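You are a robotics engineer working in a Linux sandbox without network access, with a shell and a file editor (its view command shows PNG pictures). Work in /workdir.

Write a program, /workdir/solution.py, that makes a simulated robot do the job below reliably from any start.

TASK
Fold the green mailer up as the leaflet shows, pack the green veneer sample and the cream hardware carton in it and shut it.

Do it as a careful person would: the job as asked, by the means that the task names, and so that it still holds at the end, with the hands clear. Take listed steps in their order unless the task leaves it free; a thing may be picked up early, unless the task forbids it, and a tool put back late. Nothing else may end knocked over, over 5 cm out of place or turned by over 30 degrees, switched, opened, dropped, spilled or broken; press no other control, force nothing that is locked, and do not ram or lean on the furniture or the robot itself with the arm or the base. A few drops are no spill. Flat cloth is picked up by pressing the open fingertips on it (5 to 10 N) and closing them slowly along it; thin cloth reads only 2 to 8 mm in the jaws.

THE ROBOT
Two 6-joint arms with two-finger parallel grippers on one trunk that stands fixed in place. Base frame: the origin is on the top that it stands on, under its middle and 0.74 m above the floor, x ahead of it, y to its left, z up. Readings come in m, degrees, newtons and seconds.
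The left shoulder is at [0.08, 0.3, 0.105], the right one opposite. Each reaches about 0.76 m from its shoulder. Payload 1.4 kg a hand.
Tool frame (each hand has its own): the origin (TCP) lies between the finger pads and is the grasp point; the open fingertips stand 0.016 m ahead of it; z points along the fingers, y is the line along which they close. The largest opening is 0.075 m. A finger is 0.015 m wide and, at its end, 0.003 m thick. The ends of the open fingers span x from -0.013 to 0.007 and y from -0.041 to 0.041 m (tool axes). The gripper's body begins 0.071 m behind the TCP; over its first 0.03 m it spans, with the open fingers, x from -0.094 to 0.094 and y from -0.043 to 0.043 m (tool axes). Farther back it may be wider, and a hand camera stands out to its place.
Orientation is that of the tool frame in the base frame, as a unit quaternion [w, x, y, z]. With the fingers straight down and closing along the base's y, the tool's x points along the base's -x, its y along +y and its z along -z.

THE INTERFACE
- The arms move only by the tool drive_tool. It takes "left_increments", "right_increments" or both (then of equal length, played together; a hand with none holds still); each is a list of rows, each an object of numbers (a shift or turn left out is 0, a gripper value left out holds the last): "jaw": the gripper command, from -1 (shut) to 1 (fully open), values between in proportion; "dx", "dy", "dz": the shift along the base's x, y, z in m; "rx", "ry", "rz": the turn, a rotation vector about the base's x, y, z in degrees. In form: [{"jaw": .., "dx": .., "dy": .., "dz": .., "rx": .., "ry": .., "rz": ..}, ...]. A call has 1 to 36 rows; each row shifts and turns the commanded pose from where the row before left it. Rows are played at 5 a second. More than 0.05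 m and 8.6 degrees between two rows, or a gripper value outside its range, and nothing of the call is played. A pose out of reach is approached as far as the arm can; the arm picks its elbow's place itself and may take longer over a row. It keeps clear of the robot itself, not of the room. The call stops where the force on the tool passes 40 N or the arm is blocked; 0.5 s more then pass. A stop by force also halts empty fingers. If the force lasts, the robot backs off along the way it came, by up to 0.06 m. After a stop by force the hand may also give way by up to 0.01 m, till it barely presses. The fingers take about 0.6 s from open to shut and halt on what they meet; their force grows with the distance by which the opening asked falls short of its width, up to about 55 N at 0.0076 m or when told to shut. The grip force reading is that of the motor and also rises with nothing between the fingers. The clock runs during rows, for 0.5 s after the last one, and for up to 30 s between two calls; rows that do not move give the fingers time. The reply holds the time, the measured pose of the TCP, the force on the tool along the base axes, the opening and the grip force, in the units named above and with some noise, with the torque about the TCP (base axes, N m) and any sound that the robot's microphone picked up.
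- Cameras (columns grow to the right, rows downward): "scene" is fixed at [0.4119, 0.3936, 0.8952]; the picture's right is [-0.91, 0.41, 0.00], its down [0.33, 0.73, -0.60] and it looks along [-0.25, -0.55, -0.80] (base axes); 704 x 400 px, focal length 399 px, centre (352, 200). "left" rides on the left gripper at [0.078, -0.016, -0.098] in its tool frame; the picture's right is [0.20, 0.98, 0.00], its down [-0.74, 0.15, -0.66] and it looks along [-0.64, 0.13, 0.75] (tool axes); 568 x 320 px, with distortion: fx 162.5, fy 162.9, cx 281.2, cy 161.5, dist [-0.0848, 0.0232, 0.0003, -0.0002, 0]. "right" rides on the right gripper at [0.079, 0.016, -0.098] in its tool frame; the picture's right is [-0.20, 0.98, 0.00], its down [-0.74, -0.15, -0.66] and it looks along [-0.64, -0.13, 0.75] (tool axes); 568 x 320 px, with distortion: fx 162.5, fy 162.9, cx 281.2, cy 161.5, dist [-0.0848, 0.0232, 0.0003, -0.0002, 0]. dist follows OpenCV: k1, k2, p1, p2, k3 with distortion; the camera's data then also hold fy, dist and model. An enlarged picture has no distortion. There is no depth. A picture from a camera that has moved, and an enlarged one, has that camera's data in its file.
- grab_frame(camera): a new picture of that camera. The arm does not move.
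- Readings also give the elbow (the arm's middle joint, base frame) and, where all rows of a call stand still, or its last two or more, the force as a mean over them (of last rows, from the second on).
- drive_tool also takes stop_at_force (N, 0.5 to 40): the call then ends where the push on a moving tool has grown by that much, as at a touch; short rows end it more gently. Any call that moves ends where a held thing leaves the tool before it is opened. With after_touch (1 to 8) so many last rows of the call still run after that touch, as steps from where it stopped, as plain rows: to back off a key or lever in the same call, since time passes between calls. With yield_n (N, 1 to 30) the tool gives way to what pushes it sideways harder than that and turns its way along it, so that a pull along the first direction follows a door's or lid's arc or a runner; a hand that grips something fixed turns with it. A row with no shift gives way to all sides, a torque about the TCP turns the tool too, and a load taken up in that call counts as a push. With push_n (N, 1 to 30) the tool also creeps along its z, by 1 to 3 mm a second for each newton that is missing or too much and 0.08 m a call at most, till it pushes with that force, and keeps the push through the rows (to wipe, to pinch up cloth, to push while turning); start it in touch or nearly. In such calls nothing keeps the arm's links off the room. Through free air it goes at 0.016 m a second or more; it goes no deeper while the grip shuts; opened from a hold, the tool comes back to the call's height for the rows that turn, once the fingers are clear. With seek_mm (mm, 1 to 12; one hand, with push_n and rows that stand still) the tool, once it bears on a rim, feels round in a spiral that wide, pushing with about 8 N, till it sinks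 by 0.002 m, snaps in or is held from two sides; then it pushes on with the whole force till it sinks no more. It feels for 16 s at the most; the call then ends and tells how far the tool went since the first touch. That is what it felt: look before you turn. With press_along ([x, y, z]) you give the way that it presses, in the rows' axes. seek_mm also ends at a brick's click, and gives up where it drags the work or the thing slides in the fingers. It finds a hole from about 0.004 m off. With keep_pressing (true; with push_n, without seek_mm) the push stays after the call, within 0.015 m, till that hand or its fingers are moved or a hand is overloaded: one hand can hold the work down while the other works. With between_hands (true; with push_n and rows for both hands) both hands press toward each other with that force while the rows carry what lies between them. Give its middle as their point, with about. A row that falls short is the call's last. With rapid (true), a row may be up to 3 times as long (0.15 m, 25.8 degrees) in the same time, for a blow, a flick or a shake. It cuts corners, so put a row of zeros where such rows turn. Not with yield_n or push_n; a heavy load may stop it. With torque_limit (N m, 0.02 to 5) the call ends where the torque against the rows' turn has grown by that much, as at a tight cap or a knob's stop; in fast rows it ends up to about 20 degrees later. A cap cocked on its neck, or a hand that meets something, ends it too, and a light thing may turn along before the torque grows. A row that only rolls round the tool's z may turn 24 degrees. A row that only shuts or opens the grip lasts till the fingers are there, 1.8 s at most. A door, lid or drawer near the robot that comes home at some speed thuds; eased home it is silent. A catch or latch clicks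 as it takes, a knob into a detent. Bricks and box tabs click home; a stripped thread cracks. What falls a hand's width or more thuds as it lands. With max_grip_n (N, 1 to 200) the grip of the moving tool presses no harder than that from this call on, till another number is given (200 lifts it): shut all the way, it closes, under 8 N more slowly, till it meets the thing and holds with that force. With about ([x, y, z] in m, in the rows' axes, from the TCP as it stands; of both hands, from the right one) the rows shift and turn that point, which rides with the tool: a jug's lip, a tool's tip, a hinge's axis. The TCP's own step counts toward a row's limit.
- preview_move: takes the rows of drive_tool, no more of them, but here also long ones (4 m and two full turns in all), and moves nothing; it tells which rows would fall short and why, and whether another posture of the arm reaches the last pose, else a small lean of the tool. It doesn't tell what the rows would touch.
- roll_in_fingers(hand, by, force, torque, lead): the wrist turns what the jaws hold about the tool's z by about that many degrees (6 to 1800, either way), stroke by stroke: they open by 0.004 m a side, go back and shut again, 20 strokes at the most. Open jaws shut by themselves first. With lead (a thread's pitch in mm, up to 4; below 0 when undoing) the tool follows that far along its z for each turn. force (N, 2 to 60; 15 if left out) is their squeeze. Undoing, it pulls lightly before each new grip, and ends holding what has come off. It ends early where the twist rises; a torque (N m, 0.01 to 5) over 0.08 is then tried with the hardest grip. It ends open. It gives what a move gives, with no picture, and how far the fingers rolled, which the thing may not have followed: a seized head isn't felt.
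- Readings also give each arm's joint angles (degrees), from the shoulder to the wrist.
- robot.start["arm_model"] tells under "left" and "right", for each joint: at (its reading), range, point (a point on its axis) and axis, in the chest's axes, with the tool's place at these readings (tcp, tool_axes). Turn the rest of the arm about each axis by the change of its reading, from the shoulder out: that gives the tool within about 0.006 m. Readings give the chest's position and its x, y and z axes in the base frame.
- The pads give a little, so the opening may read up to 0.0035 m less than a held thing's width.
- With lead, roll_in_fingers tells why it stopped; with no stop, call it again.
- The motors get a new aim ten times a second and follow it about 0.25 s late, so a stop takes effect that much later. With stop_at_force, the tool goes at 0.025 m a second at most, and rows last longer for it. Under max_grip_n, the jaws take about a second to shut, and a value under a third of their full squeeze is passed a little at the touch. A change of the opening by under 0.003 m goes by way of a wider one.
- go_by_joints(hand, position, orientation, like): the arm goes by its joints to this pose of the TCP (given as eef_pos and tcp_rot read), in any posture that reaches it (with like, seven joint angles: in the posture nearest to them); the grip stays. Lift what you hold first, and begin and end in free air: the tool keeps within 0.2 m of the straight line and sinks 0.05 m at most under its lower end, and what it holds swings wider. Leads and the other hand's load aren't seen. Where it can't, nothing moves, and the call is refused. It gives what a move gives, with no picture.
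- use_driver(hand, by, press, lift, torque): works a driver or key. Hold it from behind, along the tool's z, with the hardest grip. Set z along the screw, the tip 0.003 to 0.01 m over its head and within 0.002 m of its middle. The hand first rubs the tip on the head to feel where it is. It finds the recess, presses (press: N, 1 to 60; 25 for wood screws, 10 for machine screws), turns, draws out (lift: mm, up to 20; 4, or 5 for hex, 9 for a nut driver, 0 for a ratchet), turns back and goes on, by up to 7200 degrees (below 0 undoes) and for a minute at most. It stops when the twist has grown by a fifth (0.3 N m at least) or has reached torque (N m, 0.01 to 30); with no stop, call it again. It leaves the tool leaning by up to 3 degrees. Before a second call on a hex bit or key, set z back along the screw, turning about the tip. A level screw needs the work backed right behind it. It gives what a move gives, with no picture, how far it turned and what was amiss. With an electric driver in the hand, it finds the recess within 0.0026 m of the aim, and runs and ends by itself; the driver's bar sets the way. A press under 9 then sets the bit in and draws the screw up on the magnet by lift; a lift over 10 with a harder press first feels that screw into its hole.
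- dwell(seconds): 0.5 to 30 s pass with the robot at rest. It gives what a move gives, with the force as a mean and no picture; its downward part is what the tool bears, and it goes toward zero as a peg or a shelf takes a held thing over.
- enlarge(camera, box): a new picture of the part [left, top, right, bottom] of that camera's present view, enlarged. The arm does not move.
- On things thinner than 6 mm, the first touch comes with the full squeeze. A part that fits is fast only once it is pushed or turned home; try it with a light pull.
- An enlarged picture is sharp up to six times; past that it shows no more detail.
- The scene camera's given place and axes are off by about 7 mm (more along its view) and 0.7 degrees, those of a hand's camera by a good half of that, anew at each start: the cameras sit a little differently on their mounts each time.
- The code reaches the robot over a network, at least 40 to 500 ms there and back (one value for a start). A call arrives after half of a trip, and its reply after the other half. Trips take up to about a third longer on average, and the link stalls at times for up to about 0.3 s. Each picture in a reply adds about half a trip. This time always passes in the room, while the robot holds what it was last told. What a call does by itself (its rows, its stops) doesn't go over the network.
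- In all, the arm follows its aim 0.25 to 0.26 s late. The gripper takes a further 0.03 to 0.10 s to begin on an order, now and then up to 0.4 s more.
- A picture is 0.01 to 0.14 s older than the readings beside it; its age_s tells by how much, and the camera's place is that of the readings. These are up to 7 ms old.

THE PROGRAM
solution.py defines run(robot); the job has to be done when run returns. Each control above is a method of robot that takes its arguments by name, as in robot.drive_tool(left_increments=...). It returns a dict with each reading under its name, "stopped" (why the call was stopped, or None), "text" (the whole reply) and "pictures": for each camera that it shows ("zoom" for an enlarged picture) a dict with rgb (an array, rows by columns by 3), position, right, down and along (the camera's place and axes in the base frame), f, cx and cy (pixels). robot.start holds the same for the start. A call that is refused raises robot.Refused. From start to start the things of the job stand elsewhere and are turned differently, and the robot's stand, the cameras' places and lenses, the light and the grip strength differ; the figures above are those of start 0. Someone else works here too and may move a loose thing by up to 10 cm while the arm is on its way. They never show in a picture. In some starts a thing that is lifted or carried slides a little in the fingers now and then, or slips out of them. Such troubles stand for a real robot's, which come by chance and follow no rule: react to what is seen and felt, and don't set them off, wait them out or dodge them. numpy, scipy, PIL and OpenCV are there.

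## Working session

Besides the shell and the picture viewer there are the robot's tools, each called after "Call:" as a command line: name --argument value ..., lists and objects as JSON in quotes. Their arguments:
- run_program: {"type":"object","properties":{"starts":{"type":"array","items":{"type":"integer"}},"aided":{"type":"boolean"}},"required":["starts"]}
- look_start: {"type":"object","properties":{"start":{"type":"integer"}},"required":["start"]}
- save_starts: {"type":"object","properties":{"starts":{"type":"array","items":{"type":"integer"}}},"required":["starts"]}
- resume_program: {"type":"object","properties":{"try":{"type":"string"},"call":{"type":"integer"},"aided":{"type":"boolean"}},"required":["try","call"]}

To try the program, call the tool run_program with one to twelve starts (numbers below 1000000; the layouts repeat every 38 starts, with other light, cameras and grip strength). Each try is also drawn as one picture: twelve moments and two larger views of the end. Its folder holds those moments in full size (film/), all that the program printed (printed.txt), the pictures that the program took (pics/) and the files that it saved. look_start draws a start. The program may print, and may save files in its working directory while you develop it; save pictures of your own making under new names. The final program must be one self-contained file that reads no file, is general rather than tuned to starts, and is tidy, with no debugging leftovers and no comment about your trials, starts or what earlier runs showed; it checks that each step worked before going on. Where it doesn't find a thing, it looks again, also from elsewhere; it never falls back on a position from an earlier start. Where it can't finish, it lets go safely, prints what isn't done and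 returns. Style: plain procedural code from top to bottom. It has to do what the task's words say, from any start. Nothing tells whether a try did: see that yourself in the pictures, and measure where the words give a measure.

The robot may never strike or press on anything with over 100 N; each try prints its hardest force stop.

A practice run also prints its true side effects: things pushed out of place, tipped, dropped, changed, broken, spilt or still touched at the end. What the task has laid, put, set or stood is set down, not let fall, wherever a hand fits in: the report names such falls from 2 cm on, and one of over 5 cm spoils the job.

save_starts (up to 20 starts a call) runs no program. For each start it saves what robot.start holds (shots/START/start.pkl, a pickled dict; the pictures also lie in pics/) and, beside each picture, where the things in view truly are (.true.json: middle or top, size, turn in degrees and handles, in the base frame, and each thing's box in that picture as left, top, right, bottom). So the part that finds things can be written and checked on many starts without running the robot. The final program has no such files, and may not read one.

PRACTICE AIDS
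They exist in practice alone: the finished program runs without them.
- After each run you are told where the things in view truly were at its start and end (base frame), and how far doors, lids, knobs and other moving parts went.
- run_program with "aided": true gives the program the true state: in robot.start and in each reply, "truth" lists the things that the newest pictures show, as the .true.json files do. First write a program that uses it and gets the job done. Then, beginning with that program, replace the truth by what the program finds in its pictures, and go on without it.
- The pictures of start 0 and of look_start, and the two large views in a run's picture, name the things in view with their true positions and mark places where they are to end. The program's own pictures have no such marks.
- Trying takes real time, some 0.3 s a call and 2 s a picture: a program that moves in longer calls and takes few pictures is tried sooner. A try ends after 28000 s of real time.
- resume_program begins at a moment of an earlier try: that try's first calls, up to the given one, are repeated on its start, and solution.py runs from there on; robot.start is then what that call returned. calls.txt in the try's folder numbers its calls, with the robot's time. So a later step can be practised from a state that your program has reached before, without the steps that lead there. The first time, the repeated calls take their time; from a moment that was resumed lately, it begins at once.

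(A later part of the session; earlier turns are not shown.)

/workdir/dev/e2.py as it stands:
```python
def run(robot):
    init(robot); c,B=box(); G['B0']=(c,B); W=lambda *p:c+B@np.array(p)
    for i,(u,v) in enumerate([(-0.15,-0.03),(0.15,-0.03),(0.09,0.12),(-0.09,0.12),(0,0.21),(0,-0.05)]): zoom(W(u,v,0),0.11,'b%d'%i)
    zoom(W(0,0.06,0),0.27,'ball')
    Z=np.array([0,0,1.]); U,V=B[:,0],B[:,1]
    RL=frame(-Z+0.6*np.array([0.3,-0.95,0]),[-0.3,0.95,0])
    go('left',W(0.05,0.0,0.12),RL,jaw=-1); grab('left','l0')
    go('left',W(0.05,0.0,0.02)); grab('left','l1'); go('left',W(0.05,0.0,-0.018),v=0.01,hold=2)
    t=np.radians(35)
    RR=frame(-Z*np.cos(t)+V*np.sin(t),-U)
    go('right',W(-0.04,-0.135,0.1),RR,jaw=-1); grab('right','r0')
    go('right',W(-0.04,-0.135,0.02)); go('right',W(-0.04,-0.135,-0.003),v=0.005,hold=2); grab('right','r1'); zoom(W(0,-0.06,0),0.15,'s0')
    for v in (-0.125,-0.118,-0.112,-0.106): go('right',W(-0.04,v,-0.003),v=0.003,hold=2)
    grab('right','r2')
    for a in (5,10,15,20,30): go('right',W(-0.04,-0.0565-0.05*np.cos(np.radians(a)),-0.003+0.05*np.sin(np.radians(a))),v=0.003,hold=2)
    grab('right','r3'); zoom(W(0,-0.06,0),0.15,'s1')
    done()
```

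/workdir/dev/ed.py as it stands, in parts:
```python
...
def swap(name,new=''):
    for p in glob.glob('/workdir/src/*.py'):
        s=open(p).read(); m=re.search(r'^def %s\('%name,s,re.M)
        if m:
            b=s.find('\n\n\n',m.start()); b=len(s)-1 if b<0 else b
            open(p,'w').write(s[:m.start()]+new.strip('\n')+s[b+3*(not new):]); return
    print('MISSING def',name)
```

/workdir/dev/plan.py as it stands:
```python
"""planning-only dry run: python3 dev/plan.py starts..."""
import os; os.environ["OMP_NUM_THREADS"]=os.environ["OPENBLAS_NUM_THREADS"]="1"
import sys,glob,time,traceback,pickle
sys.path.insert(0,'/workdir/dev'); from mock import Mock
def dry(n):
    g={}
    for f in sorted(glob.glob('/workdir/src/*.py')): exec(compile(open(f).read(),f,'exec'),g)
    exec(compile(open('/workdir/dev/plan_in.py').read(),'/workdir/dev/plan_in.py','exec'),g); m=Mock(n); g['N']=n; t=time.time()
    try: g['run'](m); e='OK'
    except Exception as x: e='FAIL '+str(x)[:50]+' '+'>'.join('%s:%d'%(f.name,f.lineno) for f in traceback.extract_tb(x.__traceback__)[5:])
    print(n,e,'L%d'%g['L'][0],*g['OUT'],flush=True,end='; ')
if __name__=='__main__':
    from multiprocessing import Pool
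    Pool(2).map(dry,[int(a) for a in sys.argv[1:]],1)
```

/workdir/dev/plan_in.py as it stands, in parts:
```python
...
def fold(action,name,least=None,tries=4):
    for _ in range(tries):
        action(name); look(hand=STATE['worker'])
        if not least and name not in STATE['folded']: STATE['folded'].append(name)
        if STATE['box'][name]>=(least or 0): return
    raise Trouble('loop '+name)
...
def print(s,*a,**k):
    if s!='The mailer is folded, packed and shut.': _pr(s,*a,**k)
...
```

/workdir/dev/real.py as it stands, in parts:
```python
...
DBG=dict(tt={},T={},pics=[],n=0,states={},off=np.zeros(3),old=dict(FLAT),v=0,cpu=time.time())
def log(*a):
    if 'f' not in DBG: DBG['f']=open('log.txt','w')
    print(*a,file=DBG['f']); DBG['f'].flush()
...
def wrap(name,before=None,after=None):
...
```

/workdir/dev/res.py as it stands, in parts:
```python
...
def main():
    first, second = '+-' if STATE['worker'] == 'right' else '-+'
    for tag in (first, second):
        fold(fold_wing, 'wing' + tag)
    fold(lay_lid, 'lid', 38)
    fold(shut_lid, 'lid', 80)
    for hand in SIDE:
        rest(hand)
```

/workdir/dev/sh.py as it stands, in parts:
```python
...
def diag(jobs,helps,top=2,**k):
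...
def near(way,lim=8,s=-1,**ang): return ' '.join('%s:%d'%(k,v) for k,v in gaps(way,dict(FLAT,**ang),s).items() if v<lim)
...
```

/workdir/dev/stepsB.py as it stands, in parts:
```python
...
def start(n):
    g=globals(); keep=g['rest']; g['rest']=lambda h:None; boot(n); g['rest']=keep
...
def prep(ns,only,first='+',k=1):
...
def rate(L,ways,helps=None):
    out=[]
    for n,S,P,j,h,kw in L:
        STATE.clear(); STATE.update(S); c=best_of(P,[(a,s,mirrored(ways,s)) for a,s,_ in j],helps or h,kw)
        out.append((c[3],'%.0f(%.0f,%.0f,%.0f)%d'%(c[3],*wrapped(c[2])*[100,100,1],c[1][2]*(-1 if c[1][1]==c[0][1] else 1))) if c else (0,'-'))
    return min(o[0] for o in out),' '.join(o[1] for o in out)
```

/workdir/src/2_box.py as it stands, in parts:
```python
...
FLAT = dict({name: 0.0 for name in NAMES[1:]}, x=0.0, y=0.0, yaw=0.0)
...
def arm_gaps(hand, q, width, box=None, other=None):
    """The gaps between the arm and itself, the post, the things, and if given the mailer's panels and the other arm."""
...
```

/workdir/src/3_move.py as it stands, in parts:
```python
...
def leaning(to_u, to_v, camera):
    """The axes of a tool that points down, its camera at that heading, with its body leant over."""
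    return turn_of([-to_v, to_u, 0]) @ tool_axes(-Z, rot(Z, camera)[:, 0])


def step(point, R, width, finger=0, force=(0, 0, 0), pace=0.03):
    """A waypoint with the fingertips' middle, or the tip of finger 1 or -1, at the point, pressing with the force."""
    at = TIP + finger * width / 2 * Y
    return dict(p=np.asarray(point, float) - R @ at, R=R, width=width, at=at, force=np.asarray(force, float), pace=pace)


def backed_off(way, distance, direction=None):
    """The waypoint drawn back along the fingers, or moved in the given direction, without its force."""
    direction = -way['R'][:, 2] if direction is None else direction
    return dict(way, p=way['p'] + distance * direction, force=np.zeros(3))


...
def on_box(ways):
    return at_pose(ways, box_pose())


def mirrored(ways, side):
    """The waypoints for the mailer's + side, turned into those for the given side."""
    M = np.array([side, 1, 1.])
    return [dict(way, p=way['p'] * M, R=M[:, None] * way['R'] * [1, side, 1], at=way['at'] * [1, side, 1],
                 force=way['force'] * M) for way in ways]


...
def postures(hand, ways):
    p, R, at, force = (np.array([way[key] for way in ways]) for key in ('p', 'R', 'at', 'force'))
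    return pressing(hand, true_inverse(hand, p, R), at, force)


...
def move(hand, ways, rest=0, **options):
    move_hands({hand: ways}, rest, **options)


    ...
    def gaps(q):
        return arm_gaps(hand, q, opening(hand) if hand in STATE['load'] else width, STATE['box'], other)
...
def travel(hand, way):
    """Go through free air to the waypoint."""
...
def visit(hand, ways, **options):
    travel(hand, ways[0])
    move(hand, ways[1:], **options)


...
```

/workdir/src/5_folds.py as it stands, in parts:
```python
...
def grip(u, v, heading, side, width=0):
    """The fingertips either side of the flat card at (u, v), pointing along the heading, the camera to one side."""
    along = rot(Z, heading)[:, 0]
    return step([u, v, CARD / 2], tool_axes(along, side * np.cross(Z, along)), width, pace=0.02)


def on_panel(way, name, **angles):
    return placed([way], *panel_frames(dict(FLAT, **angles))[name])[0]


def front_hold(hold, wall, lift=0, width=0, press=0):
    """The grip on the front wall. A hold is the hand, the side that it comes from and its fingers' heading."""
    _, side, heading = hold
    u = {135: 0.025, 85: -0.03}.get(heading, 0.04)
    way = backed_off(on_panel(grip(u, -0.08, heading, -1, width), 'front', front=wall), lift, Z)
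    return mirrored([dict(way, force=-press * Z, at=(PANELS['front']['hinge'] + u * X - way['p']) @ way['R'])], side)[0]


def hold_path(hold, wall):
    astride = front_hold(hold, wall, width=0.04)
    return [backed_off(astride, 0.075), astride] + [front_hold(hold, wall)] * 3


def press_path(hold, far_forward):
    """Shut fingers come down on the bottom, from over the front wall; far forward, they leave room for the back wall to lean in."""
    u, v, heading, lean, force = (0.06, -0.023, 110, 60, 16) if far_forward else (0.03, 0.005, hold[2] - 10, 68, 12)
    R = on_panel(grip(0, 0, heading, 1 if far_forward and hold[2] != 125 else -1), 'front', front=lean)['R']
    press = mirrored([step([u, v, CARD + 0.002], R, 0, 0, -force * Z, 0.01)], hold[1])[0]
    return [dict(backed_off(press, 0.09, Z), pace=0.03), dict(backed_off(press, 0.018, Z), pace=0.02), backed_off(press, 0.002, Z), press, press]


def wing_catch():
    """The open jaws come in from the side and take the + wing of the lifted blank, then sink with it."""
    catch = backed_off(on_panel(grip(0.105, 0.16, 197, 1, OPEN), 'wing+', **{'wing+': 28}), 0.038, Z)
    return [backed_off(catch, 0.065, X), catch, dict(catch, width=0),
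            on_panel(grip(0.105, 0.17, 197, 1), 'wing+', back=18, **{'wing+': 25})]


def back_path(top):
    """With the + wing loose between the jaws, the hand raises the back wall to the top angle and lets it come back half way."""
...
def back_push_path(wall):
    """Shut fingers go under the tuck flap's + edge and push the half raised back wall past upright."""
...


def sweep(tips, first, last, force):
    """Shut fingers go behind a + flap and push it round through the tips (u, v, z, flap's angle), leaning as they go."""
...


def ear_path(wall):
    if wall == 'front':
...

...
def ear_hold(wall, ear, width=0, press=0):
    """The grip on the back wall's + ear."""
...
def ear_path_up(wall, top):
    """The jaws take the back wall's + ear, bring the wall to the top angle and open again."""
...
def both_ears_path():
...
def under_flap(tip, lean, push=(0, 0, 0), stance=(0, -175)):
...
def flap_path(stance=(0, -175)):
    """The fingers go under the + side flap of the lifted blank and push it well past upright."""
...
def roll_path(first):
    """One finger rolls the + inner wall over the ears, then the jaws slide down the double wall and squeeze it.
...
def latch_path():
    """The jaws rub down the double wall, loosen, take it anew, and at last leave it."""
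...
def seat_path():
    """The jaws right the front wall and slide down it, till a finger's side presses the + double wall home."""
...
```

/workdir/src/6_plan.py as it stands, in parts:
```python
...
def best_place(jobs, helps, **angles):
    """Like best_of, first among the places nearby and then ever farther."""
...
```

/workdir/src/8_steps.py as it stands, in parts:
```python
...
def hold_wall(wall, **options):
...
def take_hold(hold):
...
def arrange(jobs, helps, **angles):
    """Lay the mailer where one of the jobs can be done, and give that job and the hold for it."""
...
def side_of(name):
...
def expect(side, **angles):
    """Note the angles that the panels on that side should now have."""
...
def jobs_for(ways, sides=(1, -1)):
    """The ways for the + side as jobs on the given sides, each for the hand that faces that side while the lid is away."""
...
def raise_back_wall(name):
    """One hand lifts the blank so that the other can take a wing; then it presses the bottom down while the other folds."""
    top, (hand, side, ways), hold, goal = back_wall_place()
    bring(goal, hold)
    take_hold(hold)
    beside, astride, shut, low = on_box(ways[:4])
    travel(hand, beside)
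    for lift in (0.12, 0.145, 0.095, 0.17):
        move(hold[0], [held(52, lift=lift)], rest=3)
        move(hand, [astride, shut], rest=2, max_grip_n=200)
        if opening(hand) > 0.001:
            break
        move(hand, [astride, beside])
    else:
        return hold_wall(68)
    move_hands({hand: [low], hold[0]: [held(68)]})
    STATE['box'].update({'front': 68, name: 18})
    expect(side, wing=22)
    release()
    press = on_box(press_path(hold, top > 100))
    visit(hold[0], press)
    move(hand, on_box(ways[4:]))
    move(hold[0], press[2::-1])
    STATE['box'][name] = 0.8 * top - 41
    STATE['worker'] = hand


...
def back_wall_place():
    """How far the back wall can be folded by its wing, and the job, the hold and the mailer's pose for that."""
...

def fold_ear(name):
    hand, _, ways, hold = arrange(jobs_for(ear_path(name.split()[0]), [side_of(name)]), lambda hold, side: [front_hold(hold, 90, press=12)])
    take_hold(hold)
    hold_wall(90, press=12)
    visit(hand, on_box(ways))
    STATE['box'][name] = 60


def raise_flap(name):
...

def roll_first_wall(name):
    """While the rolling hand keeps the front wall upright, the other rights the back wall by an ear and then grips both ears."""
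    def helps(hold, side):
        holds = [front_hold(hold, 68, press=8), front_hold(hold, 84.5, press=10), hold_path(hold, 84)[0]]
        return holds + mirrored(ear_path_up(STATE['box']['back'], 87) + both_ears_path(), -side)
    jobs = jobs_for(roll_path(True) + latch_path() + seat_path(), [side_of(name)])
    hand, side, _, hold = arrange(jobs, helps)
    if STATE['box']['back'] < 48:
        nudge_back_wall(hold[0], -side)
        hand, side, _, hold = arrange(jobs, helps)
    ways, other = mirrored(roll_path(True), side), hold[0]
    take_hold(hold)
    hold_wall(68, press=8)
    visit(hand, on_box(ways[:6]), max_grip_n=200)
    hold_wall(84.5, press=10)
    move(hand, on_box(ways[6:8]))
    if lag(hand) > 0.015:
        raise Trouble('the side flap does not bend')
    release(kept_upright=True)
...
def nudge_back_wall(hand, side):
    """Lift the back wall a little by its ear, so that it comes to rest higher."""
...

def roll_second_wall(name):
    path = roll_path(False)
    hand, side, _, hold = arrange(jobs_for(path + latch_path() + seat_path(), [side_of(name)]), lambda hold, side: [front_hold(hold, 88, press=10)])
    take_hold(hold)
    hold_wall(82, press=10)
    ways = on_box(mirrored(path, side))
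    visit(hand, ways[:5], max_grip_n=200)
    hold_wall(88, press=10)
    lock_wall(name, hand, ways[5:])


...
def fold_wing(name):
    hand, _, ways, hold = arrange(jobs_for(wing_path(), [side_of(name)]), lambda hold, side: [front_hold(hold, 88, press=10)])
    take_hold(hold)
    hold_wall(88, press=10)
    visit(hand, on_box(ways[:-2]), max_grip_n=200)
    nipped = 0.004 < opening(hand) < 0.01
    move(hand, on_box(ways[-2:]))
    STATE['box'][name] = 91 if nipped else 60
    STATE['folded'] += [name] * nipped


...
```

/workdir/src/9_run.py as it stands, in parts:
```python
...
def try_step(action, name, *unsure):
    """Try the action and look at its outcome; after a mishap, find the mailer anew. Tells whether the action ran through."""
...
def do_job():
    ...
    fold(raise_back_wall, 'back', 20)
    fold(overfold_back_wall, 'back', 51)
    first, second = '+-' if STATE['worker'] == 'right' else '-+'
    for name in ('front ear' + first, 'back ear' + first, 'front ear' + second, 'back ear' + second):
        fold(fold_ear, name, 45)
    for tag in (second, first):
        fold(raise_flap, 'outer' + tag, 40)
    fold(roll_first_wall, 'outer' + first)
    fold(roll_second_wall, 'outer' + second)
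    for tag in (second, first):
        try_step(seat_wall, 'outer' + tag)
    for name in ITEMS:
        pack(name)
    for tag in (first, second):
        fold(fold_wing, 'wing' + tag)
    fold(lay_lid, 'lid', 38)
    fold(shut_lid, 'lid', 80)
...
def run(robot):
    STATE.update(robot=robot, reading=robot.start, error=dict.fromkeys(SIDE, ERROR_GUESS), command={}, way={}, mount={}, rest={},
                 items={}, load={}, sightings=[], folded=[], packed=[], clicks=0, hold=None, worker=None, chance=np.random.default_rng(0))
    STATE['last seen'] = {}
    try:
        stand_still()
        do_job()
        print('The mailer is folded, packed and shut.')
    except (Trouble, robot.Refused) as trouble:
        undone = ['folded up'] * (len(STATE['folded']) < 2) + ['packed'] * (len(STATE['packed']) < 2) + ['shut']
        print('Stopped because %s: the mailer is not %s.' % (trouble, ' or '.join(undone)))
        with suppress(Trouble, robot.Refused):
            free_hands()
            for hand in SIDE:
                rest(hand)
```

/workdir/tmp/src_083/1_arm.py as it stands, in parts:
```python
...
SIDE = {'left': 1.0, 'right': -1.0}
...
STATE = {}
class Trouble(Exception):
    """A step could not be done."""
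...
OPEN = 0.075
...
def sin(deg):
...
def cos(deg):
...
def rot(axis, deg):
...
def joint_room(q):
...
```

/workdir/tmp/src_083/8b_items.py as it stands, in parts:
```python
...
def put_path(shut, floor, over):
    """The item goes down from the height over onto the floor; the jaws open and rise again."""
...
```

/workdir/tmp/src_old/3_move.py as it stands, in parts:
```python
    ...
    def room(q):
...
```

```bash
cd /workdir; cat > tmp/q.py <<'E'
exec(open('/workdir/dev/stepsB.py').read())
from multiprocessing import Pool
L=prep([12,27,14,19,10,9],'flap+',k=2)+prep([14,19,22,9],'flap-',k=2)
def go(s): return s,rate(L,flap_path(s))
for s,r in Pool(2).map(go,[(0,-175),(0,-120),(0,-105),(0,-90)],1): print(s,r[1])
for s in [(0,-175),(0,-120),(0,-90)]:
    W=flap_path(s); print(s)
    for i,o,fe,be in ((2,-10,60,60),(4,50,70,62),(5,72,88,90),(6,90,92,95),(7,108,130,130),(8,118,150,150)):
        print('  ',i,near(W[i],12,**{'front':54,'back':50,'outer+':o,'front ear+':fe,'back ear+':be,'wing+':13}))
E
time python3 tmp/q.py
```

```text
(0, -175) 13(39,-22,-126)100 13(39,-22,-126)100 13(27,-3,-90)125 13(24,11,-60)100 13(26,-1,-84)100 13(32,-7,-102)125 13(27,3,-90)125 12(27,3,-90)125 13(24,-10,-120)100 13(32,-6,-102)125
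(0, -120) 13(39,-22,-126)100 13(39,-22,-126)100 13(27,-3,-90)125 13(24,8,-66)100 13(26,-1,-84)100 13(32,-7,-102)125 13(27,0,-84)125 13(26,0,-84)125 10(24,-10,-120)100 13(32,-6,-102)125
(0, -105) 13(39,-22,-126)100 13(39,-22,-126)100 13(27,-3,-90)125 13(24,8,-66)100 13(26,-1,-84)100 13(30,-6,-96)125 13(29,-1,-90)125 12(27,3,-90)125 10(24,-10,-120)100 13(32,-6,-102)125
(0, -90) 13(39,-22,-126)100 13(39,-22,-126)100 13(29,-1,-84)125 13(24,8,-66)100 13(26,-1,-84)100 13(30,-6,-96)125 13(29,-1,-90)125 13(26,0,-102)100 9(24,-10,-120)100 13(32,-6,-102)125
(0, -175)
   2 
   4 inner+:-1
   5 inner+:-1
   6 outer+:7 top+:2 inner+:0
   7 outer+:0 top+:0 inner+:0
   8 outer+:0 top+:-1 inner+:0
(0, -120)
   2 
   4 inner+:-1
   5 inner+:0
   6 outer+:7 top+:2 inner+:1
   7 outer+:0 top+:-1 inner+:1
   8 outer+:-1 top+:-1 inner+:2
(0, -90)
   2 
   4 inner+:1
   5 inner+:4
   6 outer+:7 top+:4 inner+:4
   7 outer+:0 top+:0 inner+:5
   8 outer+:-1 top+:0 inner+:6
real	0m36.249s
user	0m44.911s
sys	0m5.127s
```

```bash
cd /workdir; ./ed <<'E'
swap('under_flap','''def under_flap(tip, lean, push=(0, 0, 0), camera=-120):
    return step(np.array(tip) / 1000, leaning(lean, 0, camera), 0, 0, push, 0.02)
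''')
sub('5',"def flap_path(stance=(0, -175)):","def flap_path():")
sub('5',"[under_flap(*numbers, stance=stance) for numbers in stages]","[under_flap(*numbers) for numbers in stages]")
sub('5',"under_flap(tip, 45, push)","under_flap(tip, 45, push, -175)")
E
cat > tmp/e.py <<'E'
exec(open('/workdir/dev/stepsB.py').read())
from multiprocessing import Pool
wall=sys.argv[1]
_sw=sweep
def path(a,b):
    globals()['sweep']=lambda t,f,l,F:_sw(t,a,b,F); return ear_path(wall)
cur={'front':((17,9,7),(38,-17,-3)),'back':((41,6,-112),(56,-22,-129))}[wall]
def clear(W):
    o,e=99,[]
    for w,a in zip(W,(0,0,0,30,60,90,120)):
        g=gaps(w,dict(FLAT,**{'front':90,'back':51,'wing+':13,'front ear+':60,wall+' ear+':a})); e.append(g.pop(wall+' ear+')); o=min(o,*g.values())
    return o,np.array(e)
o0,e0=clear(path(*cur)); print('now',o0,e0.round())
L=prep([12,27,3],wall+' ear-',k=3)+prep([12,27,19],wall+' ear+',k=3)
def go(seed):
    r=np.random.default_rng(seed)
    for _ in range(60):
        s=r.uniform(.2,1)*(seed>0); c=r.normal()*45*s
        a,b=[tuple(np.round(np.array(x)+s*r.normal(size=3)*[12,14,20]+[0,0,c]).astype(int).tolist()) for x in cur]
        W=path(a,b); o,e=clear(W)
        if o>min(4,o0-1) and (e[:3]>np.minimum(e0[:3]-1.5,10)).all() and abs(e-e0)[3:].max()<4: break
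    else: return 0,
    v,t=rate(L[:1],W)
    if v<5 and seed: return 0,
    v,t=rate(L,W); return round(v,1),a,b,round(o),(e-e0)[3:].round(),t
R=Pool(2).map(go,range(int(sys.argv[2])),1); print(*R[0])
for r in sorted(R,key=lambda r:-r[0])[:6]: print(*r)
E
time python3 tmp/e.py front 240;time python3 tmp/e.py back 160
```

```text
now 11.532411519644587 [24. 13. -0. -0.  0. -1.  1.]
0 (17, 9, 7) (38, -17, -3) 12 [0. 0. 0. 0.] - 4(21,-7,-60)125 8(18,-1,-66)125 3(30,-28,-120)125 3(30,-28,-120)125 13(24,8,-114)125
0 (17, 9, 7) (38, -17, -3) 12 [0. 0. 0. 0.] - 4(21,-7,-60)125 8(18,-1,-66)125 3(30,-28,-120)125 3(30,-28,-120)125 13(24,8,-114)125
0
0
0
0
0
now 5.683213045854009 [14.  4. -1. -1. -1.  0.  6.]
8.0 (41, 6, -112) (56, -22, -129) 6 [0. 0. 0. 0.] 9(30,-37,-84)-85 9(30,-37,-84)-85 9(30,-37,-84)-85 8(27,-27,-120)125 13(21,-12,-90)125 12(27,9,-96)125
10.1 (46, 1, -117) (46, -22, -124) 6 [ 0. -0. -0. -1.] 13(30,-37,-84)-85 13(30,-37,-84)-85 13(29,-37,-90)-85 10(27,-27,-120)125 13(21,-12,-90)125 13(27,6,-102)125
9.5 (43, 2, -110) (48, -18, -123) 9 [ 0.  0. -0. -0.] 13(30,-37,-84)-85 13(30,-37,-84)-85 13(29,-37,-90)-85 9(27,-27,-120)125 13(21,-12,-90)125 13(26,6,-108)125
9.3 (43, 0, -110) (52, -20, -120) 10 [ 0.  0.  0. -0.] 13(30,-36,-78)-85 13(27,-33,-78)-85 13(30,-36,-78)-85 9(29,-28,-120)125 12(23,-12,-78)125 13(27,6,-102)125
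8.9 (41, 2, -108) (55, -29, -133) 5 [ 0. -0. -0. -1.] 9(29,-37,-90)-85 9(29,-37,-90)-85 9(29,-37,-90)-85 10(29,-28,-120)125 13(21,-13,-84)135 12(27,9,-96)125
8.9 (41, 3, -111) (52, -26, -117) 7 [ 0.  0.  0. -0.] 13(30,-36,-78)-85 13(30,-36,-78)-85 13(30,-36,-78)-85 9(29,-28,-120)125 11(23,-10,-84)125 12(27,9,-96)125
8.8 (46, 0, -113) (56, -26, -126) 10 [ 0.  0. -0. -0.] 13(30,-37,-84)-85 13(30,-37,-84)-85 13(29,-37,-90)-85 9(29,-28,-120)125 11(23,-12,-78)125 12(27,9,-96)125
real	1m9.238s
user	2m5.508s
sys	0m2.268s

real	2m27.370s
user	4m40.656s
sys	0m2.217s
```

```bash
cd /workdir; python3 - <<'E'
s=open('tmp/e.py').read()
s=s[:s.index('def go(')]+'''def go(seed):
    r=np.random.default_rng(seed)
    for _ in range(200):
        c=r.uniform(-180,180); lu=r.uniform(10,55); lv=r.uniform(-25,15)
        a=np.round([lu,lv,c]).astype(int).tolist(); b=np.round([r.uniform(30,58),lv+r.uniform(-25,5),c+r.normal()*20]).astype(int).tolist()
        W=path(a,b); o,e=clear(W)
        if o>5 and (e[:2]>6).all() and abs(e-e0)[2:].max()<6: break
    else: return 0,0
    v,t=rate(L[:1],W); w,u=rate(L[3:4],W)
    return round(v),round(w),a,b,round(o),(e-e0)[2:].round(),t,u
R=Pool(2).map(go,range(int(sys.argv[2])),1)
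for k in (lambda r:-r[0],lambda r:-r[1],lambda r:-min(r[:2])):
    for r in sorted(R,key=k)[:5]: print(*r)
    print()
'''
open('tmp/e2.py','w').write(s)
E
time python3 tmp/e2.py front 400
```

```text
now 11.532411519644587 [24. 13. -0. -0.  0. -1.  1.]
13 0 [43, -3, 38] [56, -4, 39] 9 [-1.  3.  4.  3.  6.] 13(32,-36,-108)100 -
13 5 [28, -3, 118] [31, -5, 129] 16 [-1. -1. -2. -0.  5.] 13(32,-18,-48)-85 5(32,-30,-102)125
13 13 [12, -14, -112] [48, -22, -119] 19 [-1.  2.  4.  0. -0.] 13(32,-30,-96)100 13(33,-31,-102)135
13 0 [54, -12, -62] [52, -11, -66] 22 [-1.  3.  4.  4.  3.] 13(32,-36,-108)100 -
13 1 [23, -1, 133] [52, -4, 124] 9 [-1. -1. -1.  1.  5.] 13(32,-18,-48)-85 1(32,-30,-102)125Traceback (most recent call last):
  File "/workdir/tmp/e2.py", line 28, in <module>
    print()
    ~~~~~^^
TypeError: print() missing 1 required positional argument: 's'

real	2m9.504s
user	4m5.454s
sys	0m2.257s
```

```bash
cd /workdir; python3 - <<'E'
s=open('tmp/e.py').read()
s=s[:s.index('L=prep(')]+'''L=prep([12,27,14,19,22,9],wall+' ear-',k=3)+prep([12,27,14,19,10,9],wall+' ear+',k=3)
def pushed(W):
    out=[]
    for w in W[1:7]:
        a=170
        while a>-20 and gaps(w,dict(FLAT,**{'front':90,'front ear+':a}),names=['front ear+'])['front ear+']>0.5: a-=3
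        out.append(a)
    return out
def go(p): W=path(*p); return p,pushed(W),[round(gaps(w,dict(FLAT,**{'front':90,'front ear+':60}),names=['front ear+'])['front ear+']) for w in W[-3:]],rate(L,W)[1]
for r in Pool(2).map(go,[cur,((12,-14,-112),(48,-22,-119)),((20,-22,-112),(45,-22,-119)),((25,-25,-120),(42,-22,-125))],1): print(*r)
'''
open('tmp/e2.py','w').write(s)
E
time python3 tmp/e2.py front
```

```text
now 11.532411519644587 [24. 13. -0. -0.  0. -1.  1.]
((17, 9, 7), (38, -17, -3)) [-19, -1, 29, 59, 92, 119] [-1, 11, 48] - 4(21,-7,-60)125 13(21,-3,-60)125 13(24,6,-96)125 13(24,-6,-66)125 13(30,-10,-96)125 3(30,-28,-120)125 3(30,-28,-120)125 13(24,-6,-84)125 13(24,8,-114)125 13(26,-7,-90)125 13(32,-16,-120)125
((12, -14, -112), (48, -22, -119)) [-16, 5, 26, 53, 89, 119] [-1, 15, 49] 13(32,-30,-96)100 13(32,-25,-84)100 13(27,-7,-78)125 13(26,9,-114)125 13(26,-16,-144)100 13(27,-7,-144)125 13(33,-31,-102)135 13(29,-18,-72)125 13(26,-4,-60)125 13(27,8,-36)125 13(26,-7,-66)125 13(32,-18,-102)125
((20, -22, -112), (45, -22, -119)) [-19, 2, 23, 53, 89, 119] [-1, 15, 50] 13(32,-36,-108)100 13(32,-25,-84)100 13(27,-4,-84)125 13(26,6,-120)125 13(26,-9,-150)125 13(26,-9,-150)125 13(33,-31,-102)135 12(30,-16,-66)125 13(26,-4,-60)125 13(27,8,-36)125 13(27,-4,-54)125 13(32,-10,-96)125
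((25, -25, -120), (42, -22, -125)) [-19, 2, 23, 53, 92, 119] [-1, 15, 50] 13(32,-36,-108)100 13(32,-25,-84)100 13(27,-4,-84)125 13(26,6,-120)125 13(26,-9,-150)125 13(26,-9,-150)125 13(33,-31,-102)135 13(29,-18,-72)125 13(26,-4,-60)125 13(27,8,-36)125 13(27,-4,-54)125 13(30,-16,-72)125
real	0m29.967s
user	0m38.413s
sys	0m3.692s
```

```bash
cd /workdir; ./ed <<'E'
swap('ear_path','''def ear_paths(wall):
    if wall == 'front':
        tips = [(128, -79, 38, 0), (131, -65, 38, 0), (131, -47, 38, 30), (121, -30, 38, 60), (103, -21, 38, 90), (87, -20, 38, 120)]
        return sweep(tips, (17, 9, 7), (38, -17, -3), 2.3), sweep(tips, (16, -18, -112), (46, -22, -119), 2.3)
    tips = [(128, 98, 16, 0), (131, 82, 16, 0), (132, 58, 24, 30), (124, 40, 30, 60), (103, 31, 35, 90), (82, 32, 36, 120)]
    return [sweep(tips, (43, 3, -113), (52, -22, -126), 2.3)]
''')
swap('wing_path','''def at_wing(u, v, z, push=(0, 0, 0), width=0, lean=0):
    return step(np.array([u, v, z]) / 1000, leaning(50, lean, 0), width / 1000, 1, push, 0.02)


def wing_back_path():
    """The fingers push the bent + wing back, out of the side flap's way."""
    return [at_wing(160, 25, 150), at_wing(127, 28, 114), at_wing(127, 48, 114)] + [at_wing(125, 75, 114, 2 * Y)] * 3 + [
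        at_wing(127, 35, 114), at_wing(160, 25, 150)]


def wing_path():
    """A stroke at the + wing's edge breaks its crease; a second one brings it round, and the jaws nip it flat on the lid."""
    first = [(150, 84, 120), (128, 78, 110), (128, 54, 110)] + [(119, 20, 110, (-1.5, -3, 0))] * 2
    second = [(155, 35, 120), (140, 84, 120), (117, 80, 116), (114, 35, 116, (-1.3, -2.7, 0))]
    nip = [(101, 22, 124, (-2.7, -1.3, 0))] * 2 + [(102, 24, 128, -2 * X, 54)] * 6 + [(80, 26, 130, -3 * X, 52), (63, 33, 132, -2 * X, 42)]
    nip += [(65, 56, 132)] * 5 + [(65, 40, 132, 0 * X, 34), (130, 40, 132, 0 * X, 34)]
    return [at_wing(*numbers, lean=22) for numbers in first + second] + [at_wing(*numbers) for numbers in nip]
''')
swap('fold_ear','''def fold_ear(name):
    jobs = [job for path in ear_paths(name.split()[0]) for job in jobs_for(path, [side_of(name)])]
    hand, _, ways, hold = arrange(jobs, lambda hold, side: [front_hold(hold, 90, press=12)])
    take_hold(hold)
    hold_wall(90, press=12)
    visit(hand, on_box(ways))
    STATE['box'][name] = 60
''')
s=open('/workdir/src/8_steps.py').read()
a=s.index('def roll_first_wall'); b=s.index("    ways, other = mirrored(roll_path(True)")
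s=s[:a]+'''def first_wall_job(name):
    """The job of rolling this wall first, and the other hand's ways for it."""
    def helps(hold, side):
        holds = [front_hold(hold, 68, press=8), front_hold(hold, 84.5, press=10), hold_path(hold, 84)[0]]
        return holds + mirrored(ear_path_up(STATE['box']['back'], 87) + both_ears_path(), -side)
    return jobs_for(roll_path(True) + latch_path() + seat_path(), [side_of(name)]), helps


def wall_order():
    """The two sides in the order of their walls: first that with the bent wing, unless the other leaves far more room."""
    rooms = dict.fromkeys('+-', 0)
    for tag in rooms:
        with suppress(Trouble):
            rooms[tag] = best_place(*first_wall_job(tag))[3] * (4 if tag in STATE['bent wings'] else 1)
    return sorted(rooms, key=rooms.get, reverse=True)


def roll_first_wall(name):
    """While the rolling hand keeps the front wall upright, the other rights the back wall by an ear and then grips both ears."""
    hand, side, _, hold = arrange(*first_wall_job(name))
    if STATE['box']['back'] < 48:
        nudge_back_wall(hold[0], -side)
        hand, side, _, hold = arrange(*first_wall_job(name))
'''+s[b:]
open('/workdir/src/8_steps.py','w').write(s)
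sub('8',"def roll_second_wall(","""def straighten_wing(name):
    hand, _, ways, hold = arrange(jobs_for(wing_back_path(), [side_of(name)]), lambda hold, side: [front_hold(hold, 84, press=10)])
    take_hold(hold)
    hold_wall(83, press=10)
    visit(hand, on_box(ways))
    STATE['box'][name] = 0


def roll_second_wall(""")
sub('8',"""    expect(side, wing=22)
""","""    expect(side, wing=15)
    STATE['bent wings'].add('+' if side > 0 else '-')
""")
sub('9',"""    first, second = '+-' if STATE['worker'] == 'right' else '-+'""","""    first, second = wall_order()""")
sub('9',"""    fold(roll_second_wall""","""    if second in STATE['bent wings']:
        any(try_step(straighten_wing, 'wing' + second) for _ in range(3))
    fold(roll_second_wall""")
sub('9',"""    STATE['last seen'] = {}""","""    STATE.update({'last seen': {}, 'bent wings': set()})""")
E
sed -i "s/\[l for l in L\[:i\] if 'first, second =' in l\]/[\"    first, second = STATE.get('order') or ('-+' if STATE['folded'][:1]==['outer-'] else '+-')\"]/" rs
cat >> dev/real.py <<'E'
wrap('wall_order',after=lambda r:STATE.update(order=r))
wrap('straighten_wing',lambda n:log('>#%d'%DBG['n'],'straighten',n))
wrap('lift_free',lambda:log(' LIFT FREE'))
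E
time V=2 python3 dev/plan.py 3 12 11 27 25 14 6 7 15 37
```

```text
12 FAIL the right arm cannot reach a pose pack:55>try_step:34>attempt:31>put_in:135>move_item:49>move_item:80>move:175>move_hands:169>play:138 L47 plac:l3(27,-45,-72)-85 v:r(15,1)>(-1,0)l29 drag17(-14,-2) h:r(44,-61)>(1,0)l29 plac:l3(27,-45,-72)-85 plac:l3(27,-45,-72)-85 back:r12(32,-31,-132)135 ear:r13(33,-31,-102)135 ear:r10(29,-28,-132)135 ear:l13(33,-31,-120)100 ear:l13(29,-37,-90)-85 flap:l13(30,-37,-84)-85 flap:r13(39,-24,-132)-85 firs:r3(30,-16,-108)125 firs:r3(30,-16,-108)125 wing:l13(30,-16,-60)100 seco:l5(26,-9,-72)135 seat:l13(27,-10,-72)125 seat:r11(29,-13,-96)125 in:r12(23,-13,-114)125 v:r(63,-24)>(1,-0)l29; 11 FAIL the left arm finds no free way find_mailer:10>rest:11>travel:210 L0; 3 OK L64 plac:l3(30,-37,-54)-85 v:l(13,9)>(-1,0)l-29 drag17(-2,-2) h:r(55,-33)>(-1,0)l29 drag3(2,-4) plac:l3(27,-45,-72)-85 plac:l3(27,-45,-72)-85 back:r12(32,-31,-132)135 ear:r13(33,-31,-102)135 ear:r13(21,-12,-84)135 ear:l13(32,-28,-96)100 ear:l13(29,-37,-90)-85 flap:l13(30,-37,-84)-85 flap:r13(39,-24,-132)-85 firs:r3(30,-16,-108)125 firs:r3(30,-16,-108)125 wing:l13(27,-16,-78)100 seco:l13(26,-12,-84)135 seat:l13(26,-12,-84)125 seat:r13(27,-10,-90)125 in:l13(26,-12,0)125 v:l(21,39)>(-0,0)l-14 in:r13(23,-10,-108)125 h:r(63,-30)>(1,-0)l29 wing:r13(15,3,-96)100 wing:l11(21,-7,-60)125 lid:l13(21,-6,-84)125; 25 FAIL there is no place where both hands reach the maile fold:26>roll_first_wall:253>arrange:68>best_place:20>best_place:84 L30 plac:r6(29,44,-108)-85 v:l(58,35)>(1,0)l29 drag3(6,12) plac:r6(29,44,-108)-85 plac:r6(29,44,-108)-85 back:l13(33,32,-48)135 ear:r13(33,32,-60)100 ear:r13(29,35,-96)-85 ear:l13(33,30,-84)125 ear:l12(30,29,-54)135 flap:l3(33,30,-48)125 flap:r13(32,32,-96)-85; 27 OK L57 plac:l5(29,-45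,-72)-85 v:r(13,12)>(1,0)l29 drag3(6,-10) plac:l2(26,-42,-72)-85 plac:l2(26,-42,-72)-85 back:r12(32,-31,-132)135 ear:r13(33,-31,-102)135 ear:r10(30,-28,-126)135 ear:l13(33,-31,-114)100 ear:l13(29,-37,-90)-85 flap:l13(30,-37,-84)-85 flap:r13(39,-24,-132)-85 firs:r4(30,-16,-102)125 firs:r4(30,-16,-102)125 wing:l13(27,-13,-78)125 seco:l12(27,-12,-84)125 seat:l13(27,-12,-84)125 seat:r13(27,-10,-90)125 in:r13(26,-10,-114)125 v:r(63,-30)>(1,0)l29 in:r13(26,-10,-114)125 h:r(58,-47)>(1,-0)l29 wing:r13(20,3,-102)125 wing:l13(24,-10,-60)100 lid:r13(23,-6,-78)125; 6 FAIL the right arm cannot reach a pose pack:55>try_step:34>attempt:31>put_in:135>move_item:49>move_item:80>move:175>move_hands:169>play:138 L48 plac:l3(30,-40,-60)-85 v:r(16,16)>(1,0)l29 h:r(56,-42)>(-1,0)l29 plac:l3(29,-39,-60)-85 plac:l3(29,-39,-60)-85 back:r12(32,-31,-132)135 orde:r3(26,-10,-84)125 ear:r13(33,-31,-102)135 ear:r13(23,-12,-96)125 ear:l11(27,-12,-78)100 ear:l10(23,-6,-84)100 flap:l13(32,-27,-78)-85 flap:r13(39,-24,-132)-85 firs:r3(30,-16,-108)125 firs:r3(30,-16,-108)125 wing:l13(29,-15,-84)125 seco:l12(29,-15,-84)125 seat:l12(29,-15,-84)125 seat:r13(30,-13,-96)125 in:r13(29,-12,-120)125 v:r(45,-72)>(1,0)l29; 14 OK L58 plac:l1(27,-44,-60)-100 h:r(17,-38)>(-1,0)l-29 drag3(-4,6) plac:l1(27,-44,-60)-100 drag3(2,-8) drag3(2,-8) drag3(2,-8) plac:l1(27,-44,-60)-100 back:r0(30,-28,-102)125 orde:r13(29,-4,-84)125 orde:l13(29,5,-96)125 ear:l13(32,-28,-96)100 ear:l13(27,-7,-78)125 ear:r13(27,-7,-78)125 ear:r13(27,-7,-84)125 flap:r13(27,-4,-90)125 flap:l13(27,0,-84)125 firs:l6(26,11,-90)125 firs:l6(26,11,-90)125 seco:r13(27,11,-90)125 seat:r13(27,11,-90)125 seat:l13(27,11,-90)125 in:l13(27,11,-60)125 v:l(15,44)>(-1,0)l29 in:r13(18,-1,-84)125 h:r(-3,-45)>(0,0)l0 wing:l13(20,-1,-78)125 wing:r13(20,2,-102)125 lid:r13(21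,2,-96)125; 7 FAIL the right arm cannot reach a pose pack:55>try_step:34>attempt:31>put_in:135>move_item:49>move_item:80>move:175>move_hands:169>play:138 L48 plac:l3(30,-40,-60)-85 drag16(16,2) v:l(16,19)>(-0,0)l0 h:r(46,-31)>(1,0)l29 drag3(16,-24) plac:l3(30,-40,-60)-85 plac:l3(30,-40,-60)-85 back:r11(32,-33,-132)135 orde:r1(26,-9,-78)125 ear:r13(33,-31,-102)135 ear:r13(23,-9,-90)125 ear:l13(24,-7,-66)125 ear:l12(29,-37,-90)-85 flap:l13(30,-37,-84)-85 flap:r11(38,-24,-126)100 firs:r3(29,-16,-102)125 firs:r3(29,-16,-102)125 wing:l13(29,-15,-84)125 seco:l12(29,-15,-84)125 seat:l12(29,-15,-84)125 seat:r13(30,-13,-96)125 in:l13(29,-12,-84)125 v:l(21,30)>(-0,0)l14 in:r13(27,-10,-114)125 h:r(45,-72)>(1,0)l29; 37 FAIL there is no place where the back wall can be raise <genexpr>:71>try_step:34>attempt:31>lay_between_arms:157>back_wall_place:207 L4 plac:l3(27,-45,-72)-85 v:r(21,-4)>(-1,0)l29 drag3(2,-4); 15 OK L66 plac:l3(27,-45,-72)-85 v:l(12,-2)>(0,-0)l-14 h:r(53,-38)>(1,0)l29 drag3(2,-10) plac:l3(27,-45,-72)-85 plac:l3(27,-45,-72)-85 back:r12(32,-31,-132)135 ear:r13(32,-31,-102)135 ear:r13(21,-12,-84)135 ear:l13(32,-31,-102)100 ear:l13(29,-37,-90)-85 flap:l13(30,-37,-84)-85 flap:r13(39,-24,-132)-85 firs:r3(29,-16,-102)125 firs:r3(29,-16,-102)125 wing:l13(29,-16,-72)100 seco:l10(26,-10,-78)135 seat:l13(26,-10,-78)125 seat:r11(29,-13,-96)125 in:l13(26,-12,0)125 v:l(21,36)>(-0,0)l-14 in:r13(23,-10,-108)125 h:r(63,-30)>(1,0)l29 wing:r13(15,3,-96)100 wing:l11(21,-7,-60)125 lid:l13(21,-6,-84)125; 
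real	5m21.929s
user	9m39.341s
sys	0m49.596s
```

```bash
cd /workdir; cat > tmp/q.py <<'E'
exec(open('/workdir/dev/stepsB.py').read())
from multiprocessing import Pool
def catch2(h,c,u=.105):
    catch = backed_off(on_panel(grip(u, 0.16, h, c, OPEN), 'wing+', **{'wing+': 28}), 0.038, Z)
    return [backed_off(catch, 0.065, X), catch, dict(catch, width=0), on_panel(grip(u, 0.17, h, c), 'wing+', back=18, **{'wing+': 25})]
def back2(top,h,c):
    R = grip(0, 0, h, c)['R']
    stages = (20, 25, 0), (45, 20, 1.5), (0.76 * top, 14, 2.5), (top, 8, 3.5), (0.75 * top, 8, 0), (0.48 * top, 8, 0)
    ways = [on_panel(step([0.1, 0.173, 0], R, 0.03, -np.sign(R[2, 1]), push * Z, 0.02), 'wing+', back=wall, **{'wing+': wing}) for wall, wing, push in stages]
    return ways + [backed_off(ways[-1], 0.055)]
L=prep([12,3,37,14],'back',k=2)
def go(a):
    h,c=a; W=catch2(h,c)+back2(84,h,c); hp=lambda hold, side: [front_hold(hold, 52, 0.13)] + press_path(hold, False)
    return a,[rate([(n,S,P,[j[k]],x,kw) for n,S,P,j,x,kw in L],W,hp)[1] for k in (0,1)]
for s,r in Pool(2).map(go,list(product((135,150,165,180,197,215),(1,-1))),1): print(s,'L:',r[0],' R:',r[1])
E
time python3 tmp/q.py
```

```text
(135, 1) L: - - - -  R: - - - -
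(135, -1) L: - - - -  R: - - - -
(150, 1) L: - - - -  R: - - - -
(150, -1) L: - - - -  R: - - - -
(165, 1) L: - - - -  R: - - - -
(165, -1) L: - - - -  R: - - - -
(180, 1) L: 13(32,-39,-54)-100 13(30,-40,-60)-100 13(32,-39,-54)-100 12(33,-42,-48)-100  R: - - - -
(180, -1) L: - - - -  R: - - - -
(197, 1) L: 13(32,-42,-54)-100 13(32,-42,-54)-100 13(32,-42,-54)-100 3(35,-44,-42)-100  R: - - - -
(197, -1) L: - - - -  R: - - - -
(215, 1) L: 1(27,-45,-60)-100 3(30,-40,-48)-100 2(30,-40,-48)-100 -  R: - - - -
(215, -1) L: - - - -  R: - - - -
real	0m8.865s
user	0m10.548s
sys	0m1.206s
```

```bash
cd /workdir; cat > tmp/q.py <<'E'
exec(open('/workdir/dev/stepsB.py').read())
from multiprocessing import Pool
L=prep([12,3,14,25],'over',k=2)
for x in L: x[1]['box']['back']=26
def push(wall,rx,lu,c):
    ways = [step([0.055, 0.0565 + 0.18 * cos(a), 0.18 * sin(a)], rot(X, rx) @ leaning(lu, 0, c), 0, 0,
                 (a > wall) * np.array([0, -sin(a), cos(a)]), 0.02) for a in np.r_[np.linspace(max(wall - 20, 6), 121, 6), 121, 95, 70, 46]]
    return [backed_off(ways[0], 0.06, X)] + ways + [backed_off(ways[-1], 0.06, X)]
def go(a): return a,rate(L,push(26,*a))[1]
for s,r in Pool(2).map(go,[(20,45,180),(20,45,-150),(20,45,-120),(20,45,-90),(20,35,180),(20,35,-120),(0,45,-120),(30,45,-120)],1): print(s,r)
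for n,f in((12,'+'),(25,'-'),(14,'-')):
    start(n)
    for name,(j,h,k) in stages(f):
        if name[:5]=='first':
            for b in (52,48,44):
                STATE['box']['back']=b; print(n,b,end=' '); diag(j,h,1)
            break
E
time python3 tmp/q.py
```

```text
(20, 45, 180) 11(32,-33,-132)135 11(32,-33,-132)135 0(30,-28,-102)125 12(32,30,-48)100
(20, 45, -150) 13(32,-33,-132)135 13(32,-33,-132)135 4(20,-10,-96)125 13(32,30,-48)100
(20, 45, -120) 13(32,-33,-132)135 13(32,-33,-132)135 13(18,-7,-108)125 13(30,29,-48)100
(20, 45, -90) 13(32,-33,-132)135 13(32,-33,-132)135 13(18,-7,-108)125 13(29,29,-42)100
(20, 35, 180) 13(32,-33,-132)135 13(32,-33,-132)135 4(30,-30,-102)125 13(32,30,-48)100
(20, 35, -120) 13(30,-33,-132)135 13(30,-33,-132)135 9(18,-7,-108)125 13(29,29,-42)100
(0, 45, -120) 6(32,-30,-138)100 4(29,-30,-144)100 13(18,-7,-108)125 10(30,29,-36)100
(30, 45, -120) 13(30,-33,-132)135 13(30,-33,-132)135 9(18,-7,-108)125 13(30,29,-48)100
12 52 r alone14 12 n3 (-1, 100) [   0.315   -0.18  -108.   ] 8own@15 14J4@0 14table@35 / 12J4@4 13leaf@6 15table@11 gap-6 w23b26-w1b26 card40 w35b26
12 48 r alone14 8 n1 (-1, 125) [   0.3    -0.18 -108.  ] -1own@15 10J4@29 14table@35 / 11J3@10 15table@11 16leaf@4 gap43 w38b3-w1b3 card39 w35b26
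12 44 r alone14 2 n0 (-1, 135) [   0.285   -0.165 -102.   ] -8own@15 3J6@29 11J4@3 / 8leaf@6 15J4@10 15table@11 gap44 w38b3-w1b3 card32 w35b26
25 52 l alone14 13 n17 (1, 135) [  0.315   0.18  -72.   ] 8own@15 14J4@0 14table@35 / 15table@11 19J3@10 20J4@10 gap44 w38b7-w1b7 card40 w35b26
25 48 l alone14 12 n5 (1, 125) [  0.315   0.165 -72.   ] 14table@35 15J4@0 16J3@7 / 13leaf@6 14J3@10 15J4@10 gap43 w38b7-w1b7 card48 w35b26
25 44 l alone14 8 n2 (1, 135) [  0.285   0.15  -78.   ] 1own@15 11J4@29 14table@35 / 13leaf@6 15table@11 18J4@10 gap44 w38b7-w1b7 card42 w35b26
14 52 l alone14 15 n111 (1, 100) [   0.285    0.045 -102.   ] 14table@35 14J4@0 23J6@29 / 15table@11 21post@21 24J4@4 gap-9 w12b14-w1b26 card38 w35b26
14 48 l alone14 15 n69 (1, 100) [   0.27    0.   -102.  ] 14table@35 21J3@6 22J4@0 / 15table@11 16post@21 25J4@4 gap-9 w12b14-w1b26 card56 w35b26
14 44 l alone14 15 n25 (1, 100) [   0.255   -0.03  -102.   ] 14J6@7 14table@35 23J3@5 / 15table@11 23J4@21 23post@21 gap-9 w12b14-w1b26 card58 w11b26
real	0m51.170s
user	0m53.808s
sys	0m3.681s
```

```bash
cd /workdir; ./ed <<'E'
sub('5',"rot(X, 20) @ leaning(45, 0, 180)","rot(X, 20) @ leaning(45, 0, -125)")
swap('wing_catch','''def wing_catch(heading):
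    """The open jaws come in from the side and take the + wing of the lifted blank, then sink with it."""
    catch = backed_off(on_panel(grip(0.105, 0.16, heading, 1, OPEN), 'wing+', **{'wing+': 28}), 0.038, Z)
    return [backed_off(catch, 0.065, X), catch, dict(catch, width=0),
            on_panel(grip(0.105, 0.17, heading, 1), 'wing+', back=18, **{'wing+': 25})]
''')
sub('5',"def back_path(top):","def back_path(top, heading):","R = grip(0, 0, 197, 1)['R']","R = grip(0, 0, heading, 1)['R']")
swap('back_wall_place','''def back_wall_place():
    """How far the back wall can be folded by its wing, and the job, the hold and the mailer's pose for that."""
    choices = []
    for top, heading in ((116, 197), (97, 197), (86, 190), (84, 180)):
        with suppress(Trouble):
            choices.append((top, *best_place(jobs_for(wing_catch(heading) + back_path(top, heading)),
                                             lambda hold, side: [front_hold(hold, 52, 0.13)] + press_path(hold, top > 100))))
            if choices[-1][4] > 6:
                break
    if not choices:
        raise Trouble('there is no place where the back wall can be raised')
    return max(choices, key=lambda choice: choice[4])[:4]
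''')
sub('5','''    astride = ear_hold(wall, 70, 0.03)
''','''    wall = max(wall, 47)
    astride = ear_hold(wall, 70, 0.03)
''')
sub('8b',"""    move(hand, [backed_off(STATE['way'][hand], max(0, way['p'][2] - STATE['way'][hand]['p'][2]), Z)])
    travel(hand, way)
""","""    rise(hand, way['p'][2])
    travel(hand, way)
""")
sub('8b',"""            move(hand, [backed_off(STATE['way'][hand], max(0, ways[0]['p'][2] - STATE['way'][hand]['p'][2]), Z) | {'width': 0}])
""","""            rise(hand, ways[0]['p'][2])
""")
sub('8b',"put_path(shut, 0, 0.085), pose","put_path(shut, 0, 0.035), pose")
sub('8b',"def carry(",'''def rise(hand, height):
    """Take the shut hand straight up to the height, if the arm reaches that far."""
    way = STATE['way'][hand] = dict(STATE['way'][hand], width=0)
    higher = backed_off(way, max(0, height - way['p'][2]), Z)
    if joint_room(postures(hand, [higher])[0]) > 1:
        move(hand, [higher])


def carry(''')
E
cat > tmp/q.py <<'E'
exec(open('/workdir/dev/stepsB.py').read())
for w in back_push_path(26):
    a=125
    while a>0 and min(gaps(w,dict(FLAT,back=a,**{'wing+':13}),names=['lid','tuck','wing+']).values())>0.5: a-=2
    print(a,near(w,15,back=a,front=63,**{'wing+':13}),end=' | ')
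start(11)
for h in SIDE:
    print(h,STATE['rest'][h],arm_gaps(h,np.array([STATE['command'][h],STATE['rest'][h]]),OPEN))
E
python3 tmp/q.py; python3 - <<'E'
from PIL import Image
S=Image.new('RGB',(1272,640))
S.paste(Image.open('/workdir/shots/11/pics/000_scene.png'),(0,0))
S.paste(Image.open('/workdir/shots/11/pics/000_left.png'),(704,0))
S.paste(Image.open('/workdir/shots/11/pics/000_right.png'),(704,320))
S.save('/workdir/tmp/a.png')
E
```

```text
-1  | 63 lid:-1 tuck:13 wing+:-2 | 75 lid:7 tuck:-2 | 63 lid:11 tuck:0 wing+:14 | 81 lid:9 tuck:-1 | 103 lid:8 tuck:-1 | 123 lid:5 tuck:0 | 123 lid:5 tuck:0 | 99 lid:6 tuck:-1 | 77 lid:11 tuck:0 wing+:14 | 59 lid:10 tuck:0 | -1  | left [-40 -30 105  75  90   0] [[0.198 0.401 0.082 0.04  0.027]
 [0.066 0.102 0.136 0.04  0.006]]
right [-40 -30 105  75  90   0] [[0.114 0.283 0.252 0.04  0.3  ]
 [0.066 0.102 0.136 0.04  0.328]]
```

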